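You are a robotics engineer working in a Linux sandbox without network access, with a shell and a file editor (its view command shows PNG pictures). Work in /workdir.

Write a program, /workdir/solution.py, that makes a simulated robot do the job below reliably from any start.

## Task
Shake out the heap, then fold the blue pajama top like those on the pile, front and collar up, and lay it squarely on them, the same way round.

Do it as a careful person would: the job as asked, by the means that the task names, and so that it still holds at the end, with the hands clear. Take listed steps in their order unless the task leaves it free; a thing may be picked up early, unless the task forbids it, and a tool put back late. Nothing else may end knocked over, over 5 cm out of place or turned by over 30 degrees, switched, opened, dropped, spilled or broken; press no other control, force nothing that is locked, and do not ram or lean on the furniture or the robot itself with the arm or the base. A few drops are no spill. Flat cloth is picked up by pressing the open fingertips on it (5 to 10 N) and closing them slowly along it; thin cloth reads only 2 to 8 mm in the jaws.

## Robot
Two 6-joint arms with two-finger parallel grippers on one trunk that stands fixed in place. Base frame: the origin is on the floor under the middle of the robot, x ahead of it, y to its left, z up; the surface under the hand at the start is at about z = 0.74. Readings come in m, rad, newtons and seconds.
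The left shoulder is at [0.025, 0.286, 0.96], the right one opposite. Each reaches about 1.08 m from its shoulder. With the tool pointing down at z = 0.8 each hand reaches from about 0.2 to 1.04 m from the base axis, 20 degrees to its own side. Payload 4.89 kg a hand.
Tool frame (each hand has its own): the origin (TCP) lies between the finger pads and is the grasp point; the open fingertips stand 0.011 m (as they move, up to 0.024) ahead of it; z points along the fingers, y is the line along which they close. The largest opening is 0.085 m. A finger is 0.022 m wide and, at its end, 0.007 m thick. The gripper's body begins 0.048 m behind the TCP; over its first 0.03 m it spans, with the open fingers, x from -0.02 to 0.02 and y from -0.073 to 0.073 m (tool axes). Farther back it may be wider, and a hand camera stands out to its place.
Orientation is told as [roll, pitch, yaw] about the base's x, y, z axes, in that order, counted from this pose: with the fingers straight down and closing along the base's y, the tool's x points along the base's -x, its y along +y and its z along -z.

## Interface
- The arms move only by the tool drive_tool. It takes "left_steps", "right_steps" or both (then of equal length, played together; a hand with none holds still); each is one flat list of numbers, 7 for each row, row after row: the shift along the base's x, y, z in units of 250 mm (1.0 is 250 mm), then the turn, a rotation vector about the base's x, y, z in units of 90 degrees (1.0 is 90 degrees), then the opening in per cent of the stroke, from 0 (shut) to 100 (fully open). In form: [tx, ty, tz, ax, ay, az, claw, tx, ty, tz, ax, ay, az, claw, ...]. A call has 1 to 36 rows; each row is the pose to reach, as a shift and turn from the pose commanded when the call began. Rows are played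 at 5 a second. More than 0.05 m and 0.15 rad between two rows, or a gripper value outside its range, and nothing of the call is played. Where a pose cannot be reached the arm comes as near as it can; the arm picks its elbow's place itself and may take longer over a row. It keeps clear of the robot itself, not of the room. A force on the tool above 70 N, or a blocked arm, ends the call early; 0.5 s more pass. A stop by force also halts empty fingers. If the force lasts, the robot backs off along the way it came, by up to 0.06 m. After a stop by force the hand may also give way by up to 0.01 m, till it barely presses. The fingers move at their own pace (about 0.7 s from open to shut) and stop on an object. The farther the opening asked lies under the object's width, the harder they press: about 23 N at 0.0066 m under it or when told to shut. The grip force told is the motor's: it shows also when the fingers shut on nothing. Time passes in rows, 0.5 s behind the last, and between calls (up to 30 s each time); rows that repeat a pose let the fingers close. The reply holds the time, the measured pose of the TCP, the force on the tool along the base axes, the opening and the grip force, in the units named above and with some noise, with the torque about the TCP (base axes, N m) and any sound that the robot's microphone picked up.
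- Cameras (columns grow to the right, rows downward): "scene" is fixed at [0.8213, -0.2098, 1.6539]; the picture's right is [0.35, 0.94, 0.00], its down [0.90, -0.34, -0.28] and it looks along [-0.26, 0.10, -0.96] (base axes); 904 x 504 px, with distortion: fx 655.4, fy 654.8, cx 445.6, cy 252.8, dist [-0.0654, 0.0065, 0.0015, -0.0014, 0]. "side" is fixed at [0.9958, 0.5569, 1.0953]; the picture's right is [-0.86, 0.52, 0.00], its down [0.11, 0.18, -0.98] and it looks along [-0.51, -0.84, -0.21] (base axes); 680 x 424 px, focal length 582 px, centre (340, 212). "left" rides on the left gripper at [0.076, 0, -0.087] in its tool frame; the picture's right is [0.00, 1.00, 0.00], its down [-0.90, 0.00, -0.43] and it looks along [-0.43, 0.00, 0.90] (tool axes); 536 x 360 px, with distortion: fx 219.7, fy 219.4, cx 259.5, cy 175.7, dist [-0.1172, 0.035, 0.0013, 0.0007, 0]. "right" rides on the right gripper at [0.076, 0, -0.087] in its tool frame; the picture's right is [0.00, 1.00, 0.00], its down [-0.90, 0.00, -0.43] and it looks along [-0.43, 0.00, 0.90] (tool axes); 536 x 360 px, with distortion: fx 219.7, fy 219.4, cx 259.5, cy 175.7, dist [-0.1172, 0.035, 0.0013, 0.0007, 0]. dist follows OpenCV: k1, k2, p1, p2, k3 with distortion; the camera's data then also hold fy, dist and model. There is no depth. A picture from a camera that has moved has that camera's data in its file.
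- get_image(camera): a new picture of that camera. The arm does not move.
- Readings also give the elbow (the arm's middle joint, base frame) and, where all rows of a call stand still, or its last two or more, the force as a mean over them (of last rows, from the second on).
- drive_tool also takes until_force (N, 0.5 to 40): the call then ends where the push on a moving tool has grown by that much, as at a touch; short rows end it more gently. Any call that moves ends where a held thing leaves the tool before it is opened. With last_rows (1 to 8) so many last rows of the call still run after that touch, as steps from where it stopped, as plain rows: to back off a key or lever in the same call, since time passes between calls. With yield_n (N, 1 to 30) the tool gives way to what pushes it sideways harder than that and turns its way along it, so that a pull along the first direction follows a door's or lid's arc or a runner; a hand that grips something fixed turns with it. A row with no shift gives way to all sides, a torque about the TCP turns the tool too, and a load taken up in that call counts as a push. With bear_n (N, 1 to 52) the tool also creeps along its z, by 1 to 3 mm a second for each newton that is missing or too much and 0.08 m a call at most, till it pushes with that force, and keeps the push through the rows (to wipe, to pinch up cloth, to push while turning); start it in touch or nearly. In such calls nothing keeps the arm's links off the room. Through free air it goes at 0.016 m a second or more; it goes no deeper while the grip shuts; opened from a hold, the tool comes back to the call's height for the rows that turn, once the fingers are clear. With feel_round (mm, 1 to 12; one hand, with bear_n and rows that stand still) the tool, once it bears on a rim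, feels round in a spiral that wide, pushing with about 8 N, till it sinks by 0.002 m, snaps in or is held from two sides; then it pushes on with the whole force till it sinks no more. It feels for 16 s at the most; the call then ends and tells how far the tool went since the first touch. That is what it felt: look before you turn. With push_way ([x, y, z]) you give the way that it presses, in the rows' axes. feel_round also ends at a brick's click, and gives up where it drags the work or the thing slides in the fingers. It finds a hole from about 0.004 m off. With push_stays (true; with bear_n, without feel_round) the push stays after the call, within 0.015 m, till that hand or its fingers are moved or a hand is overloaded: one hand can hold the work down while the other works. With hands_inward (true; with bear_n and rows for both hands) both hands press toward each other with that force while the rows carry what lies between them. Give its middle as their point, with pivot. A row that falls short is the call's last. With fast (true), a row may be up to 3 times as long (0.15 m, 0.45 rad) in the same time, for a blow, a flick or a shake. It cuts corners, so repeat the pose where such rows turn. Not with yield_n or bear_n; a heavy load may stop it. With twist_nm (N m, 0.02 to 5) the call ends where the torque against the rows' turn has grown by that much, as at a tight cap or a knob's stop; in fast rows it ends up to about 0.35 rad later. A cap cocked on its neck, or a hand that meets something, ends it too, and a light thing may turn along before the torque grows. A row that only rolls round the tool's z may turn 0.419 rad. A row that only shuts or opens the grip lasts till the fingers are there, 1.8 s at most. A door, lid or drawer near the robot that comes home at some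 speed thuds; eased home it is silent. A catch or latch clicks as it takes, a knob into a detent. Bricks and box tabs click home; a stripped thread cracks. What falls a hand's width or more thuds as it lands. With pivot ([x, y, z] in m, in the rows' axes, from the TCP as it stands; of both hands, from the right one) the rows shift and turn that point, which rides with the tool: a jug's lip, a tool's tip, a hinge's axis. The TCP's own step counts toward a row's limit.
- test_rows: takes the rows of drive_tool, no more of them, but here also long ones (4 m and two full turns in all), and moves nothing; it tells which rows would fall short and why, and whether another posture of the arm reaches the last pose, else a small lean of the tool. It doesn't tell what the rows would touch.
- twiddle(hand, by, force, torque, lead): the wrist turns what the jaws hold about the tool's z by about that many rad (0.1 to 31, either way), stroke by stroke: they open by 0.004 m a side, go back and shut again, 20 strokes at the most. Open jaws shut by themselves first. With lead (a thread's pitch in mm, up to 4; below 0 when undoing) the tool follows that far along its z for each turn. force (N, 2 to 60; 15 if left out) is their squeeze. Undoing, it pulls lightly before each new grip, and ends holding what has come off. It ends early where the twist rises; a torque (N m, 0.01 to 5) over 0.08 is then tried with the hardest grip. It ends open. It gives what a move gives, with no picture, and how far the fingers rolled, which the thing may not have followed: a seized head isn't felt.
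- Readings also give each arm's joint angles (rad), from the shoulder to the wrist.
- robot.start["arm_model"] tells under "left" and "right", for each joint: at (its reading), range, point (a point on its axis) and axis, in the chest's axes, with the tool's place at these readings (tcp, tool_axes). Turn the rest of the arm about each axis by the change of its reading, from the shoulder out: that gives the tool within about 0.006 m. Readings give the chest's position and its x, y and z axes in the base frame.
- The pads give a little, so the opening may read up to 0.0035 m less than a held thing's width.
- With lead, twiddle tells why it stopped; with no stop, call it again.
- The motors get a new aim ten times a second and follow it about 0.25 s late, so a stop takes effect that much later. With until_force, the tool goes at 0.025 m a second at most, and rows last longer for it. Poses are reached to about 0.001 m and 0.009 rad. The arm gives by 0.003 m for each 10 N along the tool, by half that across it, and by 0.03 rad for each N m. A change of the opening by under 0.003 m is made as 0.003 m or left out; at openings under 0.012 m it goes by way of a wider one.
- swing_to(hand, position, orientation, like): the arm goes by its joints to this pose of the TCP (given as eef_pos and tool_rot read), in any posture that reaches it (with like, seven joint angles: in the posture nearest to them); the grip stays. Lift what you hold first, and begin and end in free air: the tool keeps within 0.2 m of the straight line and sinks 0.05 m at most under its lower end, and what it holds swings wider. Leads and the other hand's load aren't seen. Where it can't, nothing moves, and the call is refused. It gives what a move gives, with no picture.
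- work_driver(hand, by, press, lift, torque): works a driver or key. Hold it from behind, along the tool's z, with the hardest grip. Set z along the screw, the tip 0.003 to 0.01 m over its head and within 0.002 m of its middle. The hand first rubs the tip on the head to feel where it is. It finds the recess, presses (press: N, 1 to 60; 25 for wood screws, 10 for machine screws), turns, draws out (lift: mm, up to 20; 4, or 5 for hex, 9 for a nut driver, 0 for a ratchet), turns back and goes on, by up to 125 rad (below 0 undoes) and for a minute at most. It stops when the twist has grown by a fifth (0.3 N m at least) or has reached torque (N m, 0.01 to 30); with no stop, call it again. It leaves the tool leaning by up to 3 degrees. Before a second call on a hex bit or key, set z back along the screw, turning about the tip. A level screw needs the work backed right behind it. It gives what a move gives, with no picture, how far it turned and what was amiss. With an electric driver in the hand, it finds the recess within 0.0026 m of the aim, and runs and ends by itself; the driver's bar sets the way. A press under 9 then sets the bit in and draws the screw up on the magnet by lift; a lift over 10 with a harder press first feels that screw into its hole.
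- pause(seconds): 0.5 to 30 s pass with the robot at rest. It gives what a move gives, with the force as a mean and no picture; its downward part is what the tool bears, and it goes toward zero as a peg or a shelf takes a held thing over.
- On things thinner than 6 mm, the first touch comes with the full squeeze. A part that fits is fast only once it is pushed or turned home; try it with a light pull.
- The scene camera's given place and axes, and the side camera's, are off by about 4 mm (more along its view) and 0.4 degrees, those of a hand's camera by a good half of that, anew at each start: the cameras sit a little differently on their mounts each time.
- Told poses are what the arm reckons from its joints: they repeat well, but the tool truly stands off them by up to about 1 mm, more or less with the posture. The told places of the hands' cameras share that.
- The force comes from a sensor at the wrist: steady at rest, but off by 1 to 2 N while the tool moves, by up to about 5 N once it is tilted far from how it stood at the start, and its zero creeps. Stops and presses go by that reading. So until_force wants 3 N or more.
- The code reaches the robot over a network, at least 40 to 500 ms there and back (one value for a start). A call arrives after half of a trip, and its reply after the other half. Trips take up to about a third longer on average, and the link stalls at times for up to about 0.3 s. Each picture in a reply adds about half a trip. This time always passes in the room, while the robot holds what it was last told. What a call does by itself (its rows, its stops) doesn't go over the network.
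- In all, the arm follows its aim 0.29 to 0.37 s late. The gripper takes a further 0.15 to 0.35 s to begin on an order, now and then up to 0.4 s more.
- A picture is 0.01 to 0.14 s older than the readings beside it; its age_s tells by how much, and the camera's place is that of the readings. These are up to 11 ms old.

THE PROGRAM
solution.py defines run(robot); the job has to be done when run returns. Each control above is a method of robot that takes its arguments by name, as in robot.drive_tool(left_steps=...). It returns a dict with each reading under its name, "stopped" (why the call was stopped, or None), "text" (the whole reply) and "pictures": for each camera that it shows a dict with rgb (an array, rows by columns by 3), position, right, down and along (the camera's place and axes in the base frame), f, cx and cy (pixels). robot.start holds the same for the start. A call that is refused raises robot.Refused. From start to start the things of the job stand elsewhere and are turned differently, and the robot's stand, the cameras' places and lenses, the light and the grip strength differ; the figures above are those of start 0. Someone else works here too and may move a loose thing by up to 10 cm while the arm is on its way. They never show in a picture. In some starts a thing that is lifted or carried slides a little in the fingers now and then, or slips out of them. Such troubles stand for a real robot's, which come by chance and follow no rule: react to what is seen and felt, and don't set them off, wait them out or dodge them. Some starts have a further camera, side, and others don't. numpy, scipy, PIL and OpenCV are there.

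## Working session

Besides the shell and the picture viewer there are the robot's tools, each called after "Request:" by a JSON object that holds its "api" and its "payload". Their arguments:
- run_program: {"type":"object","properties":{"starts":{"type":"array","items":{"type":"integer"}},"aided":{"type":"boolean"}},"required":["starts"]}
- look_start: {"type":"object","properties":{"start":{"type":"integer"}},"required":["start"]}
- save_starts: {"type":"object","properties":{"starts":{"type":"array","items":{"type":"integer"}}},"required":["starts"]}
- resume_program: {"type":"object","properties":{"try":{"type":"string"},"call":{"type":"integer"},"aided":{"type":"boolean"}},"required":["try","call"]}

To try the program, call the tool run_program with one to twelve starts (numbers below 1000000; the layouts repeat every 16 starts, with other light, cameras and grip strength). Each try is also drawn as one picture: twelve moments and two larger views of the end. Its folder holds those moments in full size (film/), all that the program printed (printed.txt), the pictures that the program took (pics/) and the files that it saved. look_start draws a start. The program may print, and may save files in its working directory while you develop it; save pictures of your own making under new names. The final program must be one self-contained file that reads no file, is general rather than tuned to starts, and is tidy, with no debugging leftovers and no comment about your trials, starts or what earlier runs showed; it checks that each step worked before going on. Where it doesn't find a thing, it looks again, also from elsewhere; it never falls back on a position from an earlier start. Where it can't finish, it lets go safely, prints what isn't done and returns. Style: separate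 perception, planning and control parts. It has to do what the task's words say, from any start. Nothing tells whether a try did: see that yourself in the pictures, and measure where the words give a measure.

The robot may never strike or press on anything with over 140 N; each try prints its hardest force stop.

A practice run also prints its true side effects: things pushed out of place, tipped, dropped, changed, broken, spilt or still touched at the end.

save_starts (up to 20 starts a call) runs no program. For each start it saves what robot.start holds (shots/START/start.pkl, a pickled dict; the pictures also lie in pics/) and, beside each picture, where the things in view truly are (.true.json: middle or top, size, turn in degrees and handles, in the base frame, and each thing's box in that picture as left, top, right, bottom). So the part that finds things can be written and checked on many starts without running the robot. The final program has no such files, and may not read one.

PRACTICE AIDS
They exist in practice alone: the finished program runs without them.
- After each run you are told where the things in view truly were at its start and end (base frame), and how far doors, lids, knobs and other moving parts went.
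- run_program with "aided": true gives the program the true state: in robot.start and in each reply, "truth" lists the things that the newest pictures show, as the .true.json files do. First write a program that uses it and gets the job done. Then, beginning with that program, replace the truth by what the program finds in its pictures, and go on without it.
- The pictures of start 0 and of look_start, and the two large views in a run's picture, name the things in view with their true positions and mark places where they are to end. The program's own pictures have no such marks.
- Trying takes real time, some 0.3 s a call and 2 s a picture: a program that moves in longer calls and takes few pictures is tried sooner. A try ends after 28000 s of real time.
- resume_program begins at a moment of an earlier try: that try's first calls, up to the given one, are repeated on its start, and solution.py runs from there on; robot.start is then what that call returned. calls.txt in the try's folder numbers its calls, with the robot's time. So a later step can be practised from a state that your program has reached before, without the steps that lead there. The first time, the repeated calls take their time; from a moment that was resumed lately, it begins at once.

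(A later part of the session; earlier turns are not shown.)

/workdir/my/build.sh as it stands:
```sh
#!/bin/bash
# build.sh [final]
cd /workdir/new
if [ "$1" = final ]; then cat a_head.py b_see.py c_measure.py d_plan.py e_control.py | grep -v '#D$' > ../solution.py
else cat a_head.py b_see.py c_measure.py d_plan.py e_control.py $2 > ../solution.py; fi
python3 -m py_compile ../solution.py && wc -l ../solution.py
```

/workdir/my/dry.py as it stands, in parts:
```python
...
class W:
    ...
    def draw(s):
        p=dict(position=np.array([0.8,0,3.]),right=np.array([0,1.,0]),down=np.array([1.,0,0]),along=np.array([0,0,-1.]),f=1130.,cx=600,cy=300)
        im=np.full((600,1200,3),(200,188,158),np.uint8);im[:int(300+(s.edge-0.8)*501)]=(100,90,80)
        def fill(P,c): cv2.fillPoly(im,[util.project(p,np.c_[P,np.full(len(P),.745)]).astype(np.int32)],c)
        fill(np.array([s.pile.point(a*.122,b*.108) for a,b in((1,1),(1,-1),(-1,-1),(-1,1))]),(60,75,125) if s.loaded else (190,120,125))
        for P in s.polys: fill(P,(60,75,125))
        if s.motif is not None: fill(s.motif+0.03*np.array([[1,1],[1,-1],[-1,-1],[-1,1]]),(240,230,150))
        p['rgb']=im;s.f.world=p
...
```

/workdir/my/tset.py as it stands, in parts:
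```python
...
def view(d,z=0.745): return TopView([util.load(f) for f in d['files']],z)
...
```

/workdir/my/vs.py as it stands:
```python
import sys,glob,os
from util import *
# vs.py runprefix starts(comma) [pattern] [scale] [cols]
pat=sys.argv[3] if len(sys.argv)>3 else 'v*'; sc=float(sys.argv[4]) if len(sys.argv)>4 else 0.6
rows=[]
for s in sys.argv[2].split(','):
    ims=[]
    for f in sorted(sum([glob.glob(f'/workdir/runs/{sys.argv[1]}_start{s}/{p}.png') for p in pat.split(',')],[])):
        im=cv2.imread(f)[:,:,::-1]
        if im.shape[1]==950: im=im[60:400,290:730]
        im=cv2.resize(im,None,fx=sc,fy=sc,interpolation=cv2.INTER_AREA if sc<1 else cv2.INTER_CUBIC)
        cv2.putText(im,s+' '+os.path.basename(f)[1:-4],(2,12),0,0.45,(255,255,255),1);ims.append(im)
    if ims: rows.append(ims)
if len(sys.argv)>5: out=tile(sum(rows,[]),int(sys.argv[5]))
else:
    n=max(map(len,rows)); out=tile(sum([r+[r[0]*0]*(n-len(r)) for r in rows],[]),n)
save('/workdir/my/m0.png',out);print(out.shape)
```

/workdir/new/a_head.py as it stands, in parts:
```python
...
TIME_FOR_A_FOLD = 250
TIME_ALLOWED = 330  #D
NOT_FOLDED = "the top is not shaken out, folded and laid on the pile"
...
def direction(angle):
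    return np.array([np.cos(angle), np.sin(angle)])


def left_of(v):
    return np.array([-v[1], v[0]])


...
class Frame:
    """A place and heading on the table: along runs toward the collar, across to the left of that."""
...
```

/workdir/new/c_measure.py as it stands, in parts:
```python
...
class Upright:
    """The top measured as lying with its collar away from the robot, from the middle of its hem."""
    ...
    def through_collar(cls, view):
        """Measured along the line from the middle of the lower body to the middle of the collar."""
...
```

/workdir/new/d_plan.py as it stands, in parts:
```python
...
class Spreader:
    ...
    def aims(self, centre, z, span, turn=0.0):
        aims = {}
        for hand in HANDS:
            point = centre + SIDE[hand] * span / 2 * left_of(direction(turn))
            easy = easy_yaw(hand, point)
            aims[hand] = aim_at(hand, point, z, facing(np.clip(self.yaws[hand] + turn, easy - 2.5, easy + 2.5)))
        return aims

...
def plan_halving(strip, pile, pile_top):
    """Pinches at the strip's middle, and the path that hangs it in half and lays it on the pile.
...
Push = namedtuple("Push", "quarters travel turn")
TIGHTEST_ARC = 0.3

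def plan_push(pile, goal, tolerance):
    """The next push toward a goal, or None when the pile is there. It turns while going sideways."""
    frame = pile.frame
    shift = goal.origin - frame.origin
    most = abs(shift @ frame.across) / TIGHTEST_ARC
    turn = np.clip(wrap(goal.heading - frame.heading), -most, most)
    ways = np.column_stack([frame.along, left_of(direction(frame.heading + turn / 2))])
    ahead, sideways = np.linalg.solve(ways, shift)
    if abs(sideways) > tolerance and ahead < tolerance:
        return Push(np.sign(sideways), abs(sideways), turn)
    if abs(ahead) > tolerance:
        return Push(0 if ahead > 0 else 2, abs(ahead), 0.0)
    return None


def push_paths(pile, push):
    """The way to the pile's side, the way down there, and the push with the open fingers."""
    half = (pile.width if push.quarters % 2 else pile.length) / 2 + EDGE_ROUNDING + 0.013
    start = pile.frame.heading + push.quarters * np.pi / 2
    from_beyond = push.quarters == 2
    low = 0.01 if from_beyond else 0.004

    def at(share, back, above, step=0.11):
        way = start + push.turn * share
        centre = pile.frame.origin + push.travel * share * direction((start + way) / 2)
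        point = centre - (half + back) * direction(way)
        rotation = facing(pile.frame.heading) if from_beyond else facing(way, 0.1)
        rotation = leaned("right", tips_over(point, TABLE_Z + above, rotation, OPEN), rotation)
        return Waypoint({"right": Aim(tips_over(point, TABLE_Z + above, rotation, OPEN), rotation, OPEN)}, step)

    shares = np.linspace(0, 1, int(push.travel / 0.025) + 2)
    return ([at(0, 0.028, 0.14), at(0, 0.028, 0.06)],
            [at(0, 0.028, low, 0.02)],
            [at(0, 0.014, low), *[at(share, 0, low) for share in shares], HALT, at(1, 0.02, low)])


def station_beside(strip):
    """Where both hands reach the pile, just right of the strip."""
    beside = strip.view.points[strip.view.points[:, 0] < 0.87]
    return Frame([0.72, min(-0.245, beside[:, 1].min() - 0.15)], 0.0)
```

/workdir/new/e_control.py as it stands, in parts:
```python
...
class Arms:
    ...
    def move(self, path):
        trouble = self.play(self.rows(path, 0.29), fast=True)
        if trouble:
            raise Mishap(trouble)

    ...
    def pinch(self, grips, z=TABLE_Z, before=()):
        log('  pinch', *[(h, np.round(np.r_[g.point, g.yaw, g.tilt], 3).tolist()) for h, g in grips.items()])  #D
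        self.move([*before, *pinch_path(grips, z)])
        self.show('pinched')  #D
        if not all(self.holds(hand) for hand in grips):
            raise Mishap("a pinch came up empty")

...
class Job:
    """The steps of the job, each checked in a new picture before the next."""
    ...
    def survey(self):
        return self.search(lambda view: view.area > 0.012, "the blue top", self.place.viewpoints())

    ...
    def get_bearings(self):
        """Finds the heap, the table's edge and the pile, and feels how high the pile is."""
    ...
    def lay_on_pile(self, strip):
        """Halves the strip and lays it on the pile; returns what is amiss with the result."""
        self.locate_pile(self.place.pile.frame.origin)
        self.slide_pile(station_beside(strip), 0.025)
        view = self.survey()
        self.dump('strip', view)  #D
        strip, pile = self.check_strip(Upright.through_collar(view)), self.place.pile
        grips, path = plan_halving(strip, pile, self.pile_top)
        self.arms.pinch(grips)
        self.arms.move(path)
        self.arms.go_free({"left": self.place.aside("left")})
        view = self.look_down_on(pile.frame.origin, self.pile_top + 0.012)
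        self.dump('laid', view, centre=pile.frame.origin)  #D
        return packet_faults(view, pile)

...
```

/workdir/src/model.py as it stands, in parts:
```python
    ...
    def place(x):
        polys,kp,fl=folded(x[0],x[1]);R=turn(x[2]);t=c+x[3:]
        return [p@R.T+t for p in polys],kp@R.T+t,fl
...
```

```bash
cd /workdir; python3 my/dry.py x 0 1 2 4 5 6 7 14 15 2>&1 | cut -c1-150 | grep -v "^side"; grep -E "stop|REFUS|drift" /tmp/fk/log.txt | head
```

```text
== 0 0.518 [ 0.73589778 -0.62538171] (0.22833369672298431, 0.20301246643066406) 7.3
   push [0.   0.03 0.  ] -> [ 0.775 -0.618] 0.23 lean 0.10
   push [ 1.    0.37 -0.23] -> [ 0.733 -0.247] -0.0 lean 0.10
["its edges miss the pile's", "its size is not the pile's", 'something sticks out', 'the collar is not in the middle', 'the front is not smooth'] 72.1
   push [-1.    0.38  0.23] -> [ 0.775 -0.623] 0.22 lean 0.10
end 85.59999999999994 4.228390584
== 1 0.518 [ 0.72487575 -0.59773159] (0.22819900512695312, 0.20297026634216309) 7.1
   push [0.   0.05 0.  ] -> [ 0.786 -0.58 ] 0.31 lean 0.10
   push [ 1.    0.34 -0.31] -> [ 0.732 -0.246] 0.0 lean 0.10
["its edges miss the pile's", "its size is not the pile's", 'something sticks out', 'the collar is not in the middle', 'the front is not smooth'] 71.9
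   push [-1.    0.35  0.32] -> [ 0.79  -0.596] 0.32 lean 0.10
   push [2.   0.04 0.  ] -> [ 0.749 -0.609] 0.32 lean 0.00
end 91.69999999999993 7.392747935
== 2 0.518 [ 0.74968511 -0.58496553] (0.2285882830619812, 0.20270591974258423) 7.1
   push [1.   0.29 0.49] -> [ 0.833 -0.3  ] -0.0 lean 0.10
   push [1.   0.05 0.  ] -> [ 0.833 -0.247] -0.0 lean 0.10
   push [2.  0.1 0. ] -> [ 0.734 -0.247] -0.0 lean 0.15
["its edges miss the pile's", "its size is not the pile's", 'something sticks out', 'the collar is not in the middle', 'the front is not smooth'] 79.2
   push [0.   0.11 0.  ] -> [ 0.845 -0.247] -0.0 lean 0.10
   push [-1.    0.35 -0.49] -> [ 0.76  -0.585] -0.49 lean 0.10
end 99.59999999999992 10.733266439
== 4 0.5680000000000001 [ 0.77478915 -0.29127154] (0.22897467017173767, 0.20310799777507782) 7.1
   push [-1.    0.18  0.  ] -> [ 0.815 -0.465] 0.16 lean 0.10
   push [ 1.    0.23 -0.16] -> [ 0.797 -0.238] 0.0 lean 0.10
   push [2.   0.06 0.  ] -> [ 0.733 -0.238] 0.0 lean 0.00
["its edges miss the pile's", "its size is not the pile's", 'something sticks out', 'the collar is not in the middle', 'the front is not smooth'] 78.8
   push [0.   0.05 0.  ] -> [ 0.783 -0.238] 0.0 lean 0.10
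   push [-1.    0.05  0.16] -> [ 0.788 -0.291] 0.16 lean 0.10
end 95.99999999999993 14.142632386
== 5 0.518 [ 0.83181065 -0.56367922] (0.2287888079881668, 0.20314647257328033) 7.3
   push [1.   0.31 0.09] -> [ 0.857 -0.258] -0.0 lean 0.10
   push [2.   0.12 0.  ] -> [ 0.734 -0.258] -0.0 lean 0.25
["its edges miss the pile's", "its size is not the pile's", 'something sticks out', 'the collar is not in the middle', 'the front is not smooth'] 72.3
   push [0.   0.12 0.  ] -> [ 0.856 -0.258] -0.0 lean 0.10
   push [-1.    0.3  -0.09] -> [ 0.843 -0.563] -0.09 lean 0.10
end 92.29999999999994 17.283693366
== 6 0.5680000000000001 [ 0.78598624 -0.60936981] (0.22936438024044037, 0.20329785346984863) 7.3
   push [ 1.    0.37 -0.1 ] -> [ 0.777 -0.242] 0.01 lean 0.10
   push [2.   0.04 0.  ] -> [ 0.732 -0.243] 0.01 lean 0.00
["its edges miss the pile's", "its size is not the pile's", 'something sticks out', 'the collar is not in the middle', 'the front is not smooth'] 71.5
   push [0.   0.05 0.  ] -> [ 0.781 -0.242] 0.01 lean 0.10
   push [-1.    0.37  0.1 ] -> [ 0.801 -0.607] 0.1 lean 0.10
end 91.09999999999994 20.370031675
== 7 0.518 [ 0.83595109 -0.47999769] (0.22828145325183868, 0.20270584523677826) 7.1
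   push [1.   0.23 0.05] -> [ 0.854 -0.253] -0.0 lean 0.10
   push [2.   0.12 0.  ] -> [ 0.734 -0.252] -0.0 lean 0.25
["its edges miss the pile's", "its size is not the pile's", 'something sticks out', 'the collar is not in the middle', 'the front is not smooth'] 71.1
   push [0.   0.12 0.  ] -> [ 0.852 -0.253] -0.0 lean 0.10
   push [-1.    0.23 -0.05] -> [ 0.846 -0.479] -0.05 lean 0.10
end 90.29999999999995 23.564551852
== 14 0.518 [ 0.77800012 -0.55699998] (0.2298678308725357, 0.20214058458805084) 7.1
   push [1.   0.26 0.46] -> [ 0.851 -0.306] -0.01 lean 0.10
   push [1.   0.06 0.  ] -> [ 0.852 -0.247] -0.01 lean 0.10
   push [2.   0.12 0.  ] -> [ 0.734 -0.246] -0.01 lean 0.25
["its edges miss the pile's", "its size is not the pile's", 'something sticks out', 'the collar is not in the middle', 'the front is not smooth'] 79.2
   push [0.   0.13 0.  ] -> [ 0.863 -0.247] -0.01 lean 0.10
   push [-1.    0.32 -0.46] -> [ 0.788 -0.555] -0.47 lean 0.10
end 99.59999999999994 26.956426751
== 15 0.518 [ 0.69286156 -0.46489239] (0.22772783041000366, 0.20192857086658478) 7.3
   push [0.   0.04 0.  ] -> [ 0.746 -0.459] 0.12 lean 0.10
   push [ 1.    0.21 -0.12] -> [ 0.733 -0.247] 0.0 lean 0.10
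["its edges miss the pile's", "its size is not the pile's", 'something sticks out', 'the collar is not in the middle', 'the front is not smooth'] 70.1
   push [-1.    0.22  0.12] -> [ 0.746 -0.463] 0.12 lean 0.10
   push [2.   0.03 0.  ] -> [ 0.713 -0.467] 0.12 lean 0.00
end 88.69999999999993 30.171623118
```

```bash
cd /workdir/new; python3 - <<'E'
s=open('d_plan.py').read()
a=s.index('def plan_push');b=s.index('def push_paths')
s=s[:a]+'''def plan_push(pile, goal, tolerance):
    """The next push toward a goal, or None when the pile is there.

    The pile turns while it goes sideways. It is pushed outward before that and drawn in after it,
    which keeps it away from the table's edge.
    """
    frame = pile.frame
    shift = goal.origin - frame.origin
    most = abs(shift @ left_of(direction((frame.heading + goal.heading) / 2))) / TIGHTEST_ARC
    turn = np.clip(goal.heading - frame.heading, -most, most)
    chord = left_of(direction(frame.heading + turn / 2))
    ahead, sideways = np.linalg.solve(np.column_stack([frame.along, chord]), shift)
    if ahead > tolerance:
        return Push(0, ahead, 0.0)
    sideways = np.linalg.solve(np.column_stack([direction(frame.heading + turn), chord]), shift)[1]
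    if abs(sideways) > tolerance:
        return Push(np.sign(sideways), abs(sideways), turn)
    return Push(2, -ahead, 0.0) if ahead < -tolerance else None


'''+s[b:]
a=s.index('def station_beside')
s=s[:a]+'''def station_beside(strip, pile, edge):
    """Where both hands reach the pile, just right of the strip."""
    y = min(-0.245, strip.view.points[:, 1].min() - 0.145)
    x = pile.frame.origin[0] - np.tan(pile.frame.heading / 2) * (y - pile.frame.origin[1])
    return Frame([np.clip(x, min(edge + 0.17, 0.73), 0.73), y], 0.0)


'''
open('d_plan.py','w').write(s)
s=open('e_control.py').read()
s=s.replace("station_beside(strip), 0.025","station_beside(strip, self.place.pile, self.place.edge), 0.025")
open('e_control.py','w').write(s)
E
/workdir/my/build.sh; cd /workdir; cat > /tmp/t6.py <<'E'
import sys
sys.argv=['x','x'];exec(open('/workdir/my/dry.py').read())
for c in ([0.70,-0.245],[0.755,-0.245],[0.755,-0.3],[0.755,-0.35],[0.68,-0.35]):
    w=W(11);J=S.Job(w.f);J.get_bearings();flat=S.OUTLINE+[0.79,0]
    w.polys=[np.c_[flat[:,0],flat[:,1].clip(-.097,.097)]];w.draw();st=S.Upright.through_collar(J.survey())
    g,p=S.plan_halving(st,J.place.pile._replace(frame=S.Frame(c,0)),0.781);J.arms.pinch(g);cl=[]
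    for q in p:
        if q.aims: w.clear=9;J.arms.move([q]);cl.append(w.clear)
    print(c,np.round(cl,2),[q.aims['left'].rotation.apply(S.DOWN).round(2) for q in p if q.aims and q.aims['left'].rotation is not None][2:5])
E
python3 /tmp/t6.py;  python3 my/dry.py x 0 2 14 2>&1 | cut -c1-150 | grep -v "^side"
```

```text
1331 ../solution.py
[0.7, -0.245] [0.19 0.19 0.19 0.19 0.19 0.19 0.19 0.19] [array([ 0.56, -0.15, -0.82]), array([ 0.77, -0.15, -0.61]), array([ 0.88, -0.15, -0.45])]
[0.755, -0.245] [0.19 0.19 0.2  0.19 0.19 0.19 0.19 0.19] [array([ 0.71, -0.26, -0.66]), array([ 0.77, -0.15, -0.61]), array([ 0.88, -0.15, -0.45])]
[0.755, -0.3] [0.19 0.19 0.22 0.19 0.19 0.19 0.19 0.19] [array([ 0.85, -0.37, -0.37]), array([ 0.77, -0.15, -0.61]), array([ 0.88, -0.15, -0.45])]
IK short left [ 0.887 -0.231  1.039] [ 2.04 -0.65 -2.32] [ 0.57  1.72  0.03  3.65  1.68 -0.91] 0.347
IK short left [ 0.9   -0.27   1.036] [ 2.11 -0.61 -2.33] [ 0.6   1.95  0.03  3.3   1.72 -0.95] 0.422
IK short left [ 0.879 -0.27   1.016] [ 2.15 -0.6  -2.33] [ 0.61  1.95  0.03  3.33  1.74 -0.97] 0.399
IK short left [ 0.859 -0.27   0.996] [ 2.   -0.59 -2.23] [ 0.63  1.95  0.03  3.42  1.77 -1.01] 0.331
IK short left [ 0.838 -0.27   0.976] [ 1.86 -0.57 -2.14] [ 0.65  1.91  0.03  3.36  1.79 -1.04] 0.126
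[0.755, -0.35] [0.19 0.19 0.5  0.19 0.19 0.19 0.19 0.19] [array([ 0.83, -0.37,  0.42]), array([ 0.77, -0.15, -0.61]), array([ 0.88, -0.15, -0.45])]
[0.68, -0.35] [0.19 0.19 0.21 0.19 0.19 0.19 0.19 0.19] [array([ 0.74, -0.32, -0.59]), array([ 0.77, -0.15, -0.61]), array([ 0.88, -0.15, -0.45])]
== 0 0.518 [ 0.73589778 -0.62538171] (0.22833369672298431, 0.20301246643066406) 7.3
   push [ 1.    0.38 -0.23] -> [ 0.704 -0.244] 0.0 lean 0.10
["its edges miss the pile's", "its size is not the pile's", 'something sticks out', 'the collar is not in the middle', 'the front is not smooth'] 65.6
   push [-1.    0.38  0.23] -> [ 0.748 -0.624] 0.23 lean 0.10
end 78.89999999999995 2.874151494
== 2 0.518 [ 0.74968511 -0.58496553] (0.2285882830619812, 0.20270591974258423) 7.1
   push [1.   0.35 0.49] -> [ 0.847 -0.244] -0.0 lean 0.10
   push [2.  0.1 0. ] -> [ 0.744 -0.244] -0.0 lean 0.20
["its edges miss the pile's", "its size is not the pile's", 'something sticks out', 'the collar is not in the middle', 'the front is not smooth'] 71.9
   push [0.  0.1 0. ] -> [ 0.845 -0.244] -0.0 lean 0.10
   push [-1.    0.35 -0.49] -> [ 0.761 -0.58 ] -0.49 lean 0.10
end 92.29999999999994 4.999951941
== 14 0.518 [ 0.77800012 -0.55699998] (0.2298678308725357, 0.20214058458805084) 7.1
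   push [1.   0.32 0.46] -> [ 0.866 -0.244] -0.01 lean 0.10
   push [2.   0.12 0.  ] -> [ 0.744 -0.243] -0.01 lean 0.30
["its edges miss the pile's", "its size is not the pile's", 'something sticks out', 'the collar is not in the middle', 'the front is not smooth'] 71.5
   push [0.   0.12 0.  ] -> [ 0.864 -0.244] -0.01 lean 0.10
   push [-1.    0.32 -0.46] -> [ 0.789 -0.552] -0.47 lean 0.10
end 91.69999999999993 7.898529272
```

```bash
cd /workdir/new; python3 - <<'E'
s=open('d_plan.py').read()
s=s.replace("    return Frame([np.clip(x, min(edge + 0.17, 0.73), 0.73), y], 0.0)","    return Frame([min(max(x, edge + 0.17), 0.72 + 0.6 * (y + 0.245)), y], 0.0)")
open('d_plan.py','w').write(s)
s=open('a_head.py').read()
s=s.replace("TIME_ALLOWED = 330  #D","TIME_ALLOWED = 280  #D")
open('a_head.py','w').write(s)
E
/workdir/my/build.sh; cd /workdir; python3 my/dry.py x 8 2>&1 | cut -c1-150 | grep -v "^side"
```

```text
1331 ../solution.py
== 8 0.5680000000000001 [ 0.88160479 -0.3899883 ] (0.22814041376113892, 0.202662855386734) 7.5
   push [-1.    0.08  0.  ] -> [ 0.91  -0.469] 0.19 lean 0.10
   push [ 1.    0.23 -0.19] -> [ 0.888 -0.244] -0.0 lean 0.10
   push [2.   0.15 0.  ] -> [ 0.734 -0.244] -0.0 lean 0.40
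["its edges miss the pile's", "its size is not the pile's", 'something sticks out', 'the collar is not in the middle', 'the front is not smooth'] 79.4
   push [0.   0.15 0.  ] -> [ 0.88  -0.244] -0.0 lean 0.10
   push [-1.    0.15  0.19] -> [ 0.894 -0.391] 0.19 lean 0.10
end 97.79999999999994 4.258840633
```

Request:
{"api": "run_program", "payload": {"starts": [0,1,2,3,4,5,6,7,8,9,13,14], "aided": true}}

```text
start 0: the program ran to its end; ended at 298 s after 82 calls; force stops 0; side effects: none; picture: runs/008_start0/film.png
truly, at the start (base frame, m): blue pajama top middle [0.736, -0.118, 0.772], its own corners (two of the hem, then the upper outer ends) [[0.676, -0.141, 0.741], [0.747, -0.114, 0.741], [0.851, -0.151, 0.741], [0.727, -0.201, 0.741]], the middle of its top edge [0.832, -0.187, 0.743], 18% lying open; folded pink pajama top middle [0.748, -0.624, 0.771], turned -77.0 degrees; folded green pajama top middle [0.75, -0.625, 0.75], turned -80.0 degrees
truly, at the end (base frame, m): blue pajama top middle [0.659, 0.033, 0.748], its own corners (two of the hem, then the upper outer ends) [[0.749, -0.076, 0.742], [0.577, -0.269, 0.745], [0.846, -0.043, 0.741], [0.651, 0.272, 0.745]], the middle of its top edge [0.709, 0.207, 0.742], 57% lying open; folded pink pajama top middle [0.748, -0.624, 0.771], turned -77.0 degrees; folded green pajama top middle [0.75, -0.625, 0.75], turned -80.0 degrees
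Not done: the top is not shaken out, folded and laid on the pile; it did not come to lie flat in many attempts

start 1: the program ran to its end; ended at 283 s after 72 calls; force stops 0; side effects: none; picture: runs/008_start1/film.png
truly, at the start (base frame, m): blue pajama top middle [0.737, -0.114, 0.772], its own corners (two of the hem, then the upper outer ends) [[0.674, -0.126, 0.741], [0.748, -0.113, 0.741], [0.843, -0.169, 0.741], [0.711, -0.194, 0.741]], the middle of its top edge [0.818, -0.201, 0.743], 18% lying open; folded pink pajama top middle [0.737, -0.596, 0.771], turned -72.0 degrees; folded green pajama top middle [0.74, -0.598, 0.75], turned -75.0 degrees
truly, at the end (base frame, m): blue pajama top middle [0.783, 0.016, 0.744], its own corners (two of the hem, then the upper outer ends) [[0.525, 0.153, 0.742], [0.539, -0.144, 0.753], [0.914, -0.222, 0.741], [0.881, 0.263, 0.749]], the middle of its top edge [1.001, 0.022, 0.744], 91% lying open; folded pink pajama top middle [0.737, -0.596, 0.771], turned -72.0 degrees; folded green pajama top middle [0.74, -0.598, 0.75], turned -75.0 degrees
Not done: the top is not shaken out, folded and laid on the pile; it did not come to lie flat in many attempts

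start 2: the program ran to its end; ended at 318 s after 86 calls; force stops 0; side effects: none; picture: runs/008_start2/film.png
truly, at the start (base frame, m): blue pajama top middle [0.738, -0.111, 0.772], its own corners (two of the hem, then the upper outer ends) [[0.674, -0.112, 0.741], [0.749, -0.111, 0.741], [0.834, -0.183, 0.741], [0.7, -0.186, 0.741]], the middle of its top edge [0.803, -0.21, 0.743], 18% lying open; folded pink pajama top middle [0.762, -0.584, 0.771], turned -118.0 degrees; folded green pajama top middle [0.757, -0.586, 0.75], turned -120.0 degrees
truly, at the end (base frame, m): blue pajama top middle [0.767, 0.005, 0.752], its own corners (two of the hem, then the upper outer ends) [[0.588, 0.083, 0.742], [0.601, -0.111, 0.766], [0.913, 0.011, 0.751], [0.885, -0.014, 0.741]], the middle of its top edge [0.97, 0.003, 0.743], 41% lying open; folded pink pajama top middle [0.762, -0.584, 0.771], turned -118.0 degrees; folded green pajama top middle [0.757, -0.586, 0.75], turned -120.0 degrees
Folding was cut short: the chest is creased, it is too narrow
Not done: the top is not shaken out, folded and laid on the pile; it did not come to lie flat in many attempts

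start 3: the program ran to its end; ended at 289 s after 83 calls; force stops 0; side effects: none; picture: runs/008_start3/film.png
truly, at the start (base frame, m): blue pajama top middle [0.74, -0.108, 0.772], its own corners (two of the hem, then the upper outer ends) [[0.677, -0.097, 0.741], [0.751, -0.111, 0.741], [0.821, -0.197, 0.741], [0.688, -0.174, 0.741]], the middle of its top edge [0.786, -0.218, 0.743], 18% lying open; folded pink pajama top middle [0.846, -0.528, 0.771], turned -79.0 degrees; folded green pajama top middle [0.848, -0.529, 0.75], turned -82.0 degrees
truly, at the end (base frame, m): blue pajama top middle [0.754, -0.014, 0.746], its own corners (two of the hem, then the upper outer ends) [[0.587, 0.149, 0.753], [0.577, -0.143, 0.759], [0.817, -0.219, 0.749], [0.815, 0.156, 0.741]], the middle of its top edge [0.971, -0.021, 0.742], 78% lying open
Shaking out was cut short: the top slipped out of a hand
Not done: the top is not shaken out, folded and laid on the pile; it did not come to lie flat in many attempts

start 4: the program ran to its end; ended at 305 s after 95 calls; force stops 0; side effects: none; picture: runs/008_start4/film.png
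truly, at the start (base frame, m): blue pajama top middle [0.808, 0.111, 0.772], its own corners (two of the hem, then the upper outer ends) [[0.846, 0.059, 0.741], [0.801, 0.12, 0.741], [0.81, 0.231, 0.741], [0.891, 0.123, 0.741]], the middle of its top edge [0.85, 0.222, 0.743], 18% lying open; folded pink pajama top middle [0.787, -0.29, 0.771], turned -81.0 degrees; folded green pajama top middle [0.79, -0.292, 0.75], turned -84.0 degrees
truly, at the end (base frame, m): blue pajama top middle [0.819, -0.07, 0.763], its own corners (two of the hem, then the upper outer ends) [[0.744, -0.074, 0.755], [0.791, -0.05, 0.799], [0.762, -0.116, 0.776], [0.823, -0.185, 0.748]], the middle of its top edge [0.805, -0.114, 0.743], 20% lying open; folded pink pajama top middle [0.784, -0.302, 0.771], turned -78.0 degrees; folded green pajama top middle [0.786, -0.296, 0.75], turned -79.0 degrees
Shaking out was cut short: the top slipped out of a hand
Not done: the top is not shaken out, folded and laid on the pile; it did not come to lie flat in many attempts

start 5: the program ran to its end; ended at 299 s after 96 calls; force stops 0; side effects: none; picture: runs/008_start5/film.png
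truly, at the start (base frame, m): blue pajama top middle [0.76, -0.125, 0.77], its own corners (two of the hem, then the upper outer ends) [[0.797, -0.196, 0.742], [0.788, -0.113, 0.745], [0.831, -0.076, 0.741], [0.731, -0.225, 0.741]], the middle of its top edge [0.712, -0.035, 0.749], 17% lying open; folded pink pajama top middle [0.844, -0.563, 0.771], turned -95.0 degrees; folded green pajama top middle [0.841, -0.575, 0.75], turned -97.0 degrees
truly, at the end (base frame, m): blue pajama top middle [0.835, -0.563, 0.798], its own corners (two of the hem, then the upper outer ends) [[0.967, -0.513, 0.788], [0.891, -0.63, 0.815], [0.899, -0.59, 0.805], [0.874, -0.546, 0.786]], the middle of its top edge [0.953, -0.582, 0.78], 28% lying open; folded pink pajama top middle [0.834, -0.555, 0.771], turned -99.0 degrees
Not done: something sticks out; the collar is not in the middle

start 6: the program ran to its end; ended at 283 s after 181 calls; force stops 0; side effects: none; picture: runs/008_start6/film.png
truly, at the start (base frame, m): blue pajama top middle [0.788, -0.279, 0.772], its own corners (two of the hem, then the upper outer ends) [[0.751, -0.331, 0.741], [0.795, -0.27, 0.741], [0.902, -0.242, 0.741], [0.826, -0.353, 0.741]], the middle of its top edge [0.907, -0.283, 0.743], 18% lying open; folded pink pajama top middle [0.798, -0.608, 0.771], turned -84.0 degrees; folded green pajama top middle [0.8, -0.612, 0.75], turned -86.0 degrees
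truly, at the end (base frame, m): blue pajama top middle [0.857, -0.006, 0.745], its own corners (two of the hem, then the upper outer ends) [[0.602, 0.167, 0.742], [0.613, -0.167, 0.747], [1.011, -0.164, 0.761], [0.938, 0.209, 0.743]], the middle of its top edge [1.064, -0.018, 0.742], 89% lying open; folded pink pajama top middle [0.798, -0.608, 0.771], turned -84.0 degrees; folded green pajama top middle [0.8, -0.612, 0.75], turned -86.0 degrees
Folding was cut short: the shoulder is out of reach
Folding was cut short: the shoulder is out of reach
Folding was cut short: the shoulder is out of reach
Folding was cut short: the shoulder is out of reach
Folding was cut short: the shoulder is out of reach
Folding was cut short: the shoulder is out of reach
Folding was cut short: the shoulder is out of reach
Folding was cut short: the shoulder is out of reach
Folding was cut short: the shoulder is out of reach
Folding was cut short: the shoulder is out of reach
Folding was cut short: the shoulder is out of reach
Folding was cut short: the shoulder is out of reach
Folding was cut short: the shoulder is out of reach
Folding was cut short: the shoulder is out of reach
Folding was cut short: the shoulder is out of reach
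Folding was cut short: the shoulder is out of reach
Folding was cut short: the shoulder is out of reach
Folding was cut short: the shoulder is out of reach
Folding was cut short: the shoulder is out of reach
Folding was cut short: the shoulder is out of reach
Folding was cut short: the shoulder is out of reach
Folding was cut short: the shoulder is out of reach
Folding was cut short: the shoulder is out of reach
Folding was cut short: the shoulder is out of reach
Folding was cut short: the shoulder is out of reach
Folding was cut short: the shoulder is out of reach
Folding was cut short: the shoulder is out of reach
Folding was cut short: the shoulder is out of reach
Folding was cut short: the shoulder is out of reach
Folding was cut short: the shoulder is out of reach
Folding was cut short: the shoulder is out of reach
Folding was cut short: the shoulder is out of reach
Folding was cut short: the shoulder is out of reach
Folding was cut short: the shoulder is out of reach
Not done: the top is not shaken out, folded and laid on the pile; it did not come to lie flat in many attempts

start 7: the program ran to its end; ended at 211 s after 81 calls; force stops 0; side effects: none; picture: runs/008_start7/film.png
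truly, at the start (base frame, m): blue pajama top middle [0.736, -0.025, 0.772], its own corners (two of the hem, then the upper outer ends) [[0.69, -0.069, 0.741], [0.745, -0.018, 0.741], [0.856, -0.013, 0.741], [0.759, -0.106, 0.741]], the middle of its top edge [0.852, -0.053, 0.743], 18% lying open; folded pink pajama top middle [0.848, -0.479, 0.771], turned -93.0 degrees; folded green pajama top middle [0.845, -0.491, 0.75], turned -96.0 degrees
truly, at the end (base frame, m): blue pajama top middle [0.837, -0.473, 0.794], its own corners (two of the hem, then the upper outer ends) [[0.964, -0.41, 0.795], [0.938, -0.569, 0.789], [0.893, -0.484, 0.788], [0.876, -0.476, 0.786]], the middle of its top edge [0.955, -0.482, 0.778], 28% lying open; folded pink pajama top middle [0.832, -0.469, 0.771], turned -96.0 degrees; folded green pajama top middle [0.837, -0.476, 0.75], turned -97.0 degrees
Not done: something sticks out; the collar is not in the middle

start 8: the program ran to its end; ended at 349 s after 96 calls; force stops 0; side effects: none; picture: runs/008_start8/film.png
truly, at the start (base frame, m): blue pajama top middle [0.801, 0.035, 0.77], its own corners (two of the hem, then the upper outer ends) [[0.777, 0.112, 0.742], [0.771, 0.029, 0.745], [0.722, -0.001, 0.741], [0.847, 0.13, 0.741]], the middle of its top edge [0.833, -0.061, 0.749], 17% lying open; folded pink pajama top middle [0.894, -0.389, 0.771], turned -79.0 degrees; folded green pajama top middle [0.896, -0.391, 0.75], turned -82.0 degrees
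truly, at the end (base frame, m): blue pajama top middle [0.744, -0.037, 0.751], its own corners (two of the hem, then the upper outer ends) [[0.886, 0.027, 0.76], [0.709, 0.238, 0.742], [0.93, 0.062, 0.746], [0.659, -0.287, 0.741]], the middle of its top edge [0.802, -0.192, 0.742], 55% lying open; folded pink pajama top middle [0.886, -0.399, 0.771], turned -76.0 degrees
Shaking out was cut short: the top slipped out of a hand
Not done: the top is not shaken out, folded and laid on the pile; it did not come to lie flat in many attempts

start 9: the program ran to its end; ended at 335 s after 106 calls; force stops 0; side effects: none; picture: runs/008_start9/film.png
truly, at the start (base frame, m): blue pajama top middle [0.766, -0.104, 0.772], its own corners (two of the hem, then the upper outer ends) [[0.774, -0.041, 0.741], [0.764, -0.116, 0.741], [0.681, -0.19, 0.741], [0.697, -0.056, 0.741]], the middle of its top edge [0.659, -0.156, 0.743], 18% lying open; folded pink pajama top middle [0.797, -0.601, 0.771], turned -109.0 degrees; folded green pajama top middle [0.792, -0.607, 0.75], turned -112.0 degrees
truly, at the end (base frame, m): blue pajama top middle [0.803, -0.6, 0.797], its own corners (two of the hem, then the upper outer ends) [[0.905, -0.604, 0.795], [0.853, -0.717, 0.783], [0.84, -0.64, 0.787], [0.853, -0.605, 0.788]], the middle of its top edge [0.921, -0.638, 0.777], 29% lying open; folded pink pajama top middle [0.805, -0.595, 0.771], turned -111.0 degrees
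Shaking out was cut short: a pinch came up empty
The top lies folded on the pile.

start 13: the program ran to its end; ended at 287 s after 83 calls; force stops 0; side effects: none; picture: runs/008_start13/film.png
truly, at the start (base frame, m): blue pajama top middle [0.76, -0.125, 0.77], its own corners (two of the hem, then the upper outer ends) [[0.799, -0.195, 0.742], [0.788, -0.112, 0.745], [0.83, -0.073, 0.741], [0.734, -0.226, 0.741]], the middle of its top edge [0.709, -0.037, 0.749], 18% lying open; folded pink pajama top middle [0.704, -0.471, 0.771], turned -92.0 degrees; folded green pajama top middle [0.701, -0.481, 0.75], turned -94.0 degrees
truly, at the end (base frame, m): blue pajama top middle [0.661, 0.017, 0.748], its own corners (two of the hem, then the upper outer ends) [[0.58, -0.28, 0.742], [0.714, -0.077, 0.749], [0.555, 0.282, 0.768], [0.895, -0.076, 0.747]], the middle of its top edge [0.763, 0.18, 0.742], 64% lying open; folded pink pajama top middle [0.704, -0.471, 0.771], turned -92.0 degrees; folded green pajama top middle [0.701, -0.481, 0.75], turned -94.0 degrees
Not done: the top is not shaken out, folded and laid on the pile; it did not come to lie flat in many attempts

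start 14: the program ran to its end; ended at 326 s after 86 calls; force stops 0; side effects: none; picture: runs/008_start14/film.png
truly, at the start (base frame, m): blue pajama top middle [0.762, -0.119, 0.77], its own corners (two of the hem, then the upper outer ends) [[0.841, -0.128, 0.742], [0.768, -0.089, 0.745], [0.761, -0.032, 0.741], [0.829, -0.199, 0.741]], the middle of its top edge [0.661, -0.109, 0.749], 18% lying open; folded pink pajama top middle [0.79, -0.556, 0.771], turned -117.0 degrees; folded green pajama top middle [0.784, -0.558, 0.75], turned -120.0 degrees
truly, at the end (base frame, m): blue pajama top middle [0.606, 0.013, 0.752], its own corners (two of the hem, then the upper outer ends) [[0.761, -0.024, 0.75], [0.589, -0.248, 0.742], [0.549, -0.176, 0.743], [0.599, 0.264, 0.746]], the middle of its top edge [0.516, 0.085, 0.738], 43% lying open; folded pink pajama top middle [0.79, -0.556, 0.771], turned -117.0 degrees; folded green pajama top middle [0.784, -0.558, 0.75], turned -120.0 degrees
Not done: the top is not shaken out, folded and laid on the pile; it did not come to lie flat in many attempts
```

```bash
cd /workdir/my; python3 vs.py 008 0,1,2,3,4,5 'v*open*,v*flat*' 0.38
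```

```text
(774, 1280, 3)
```

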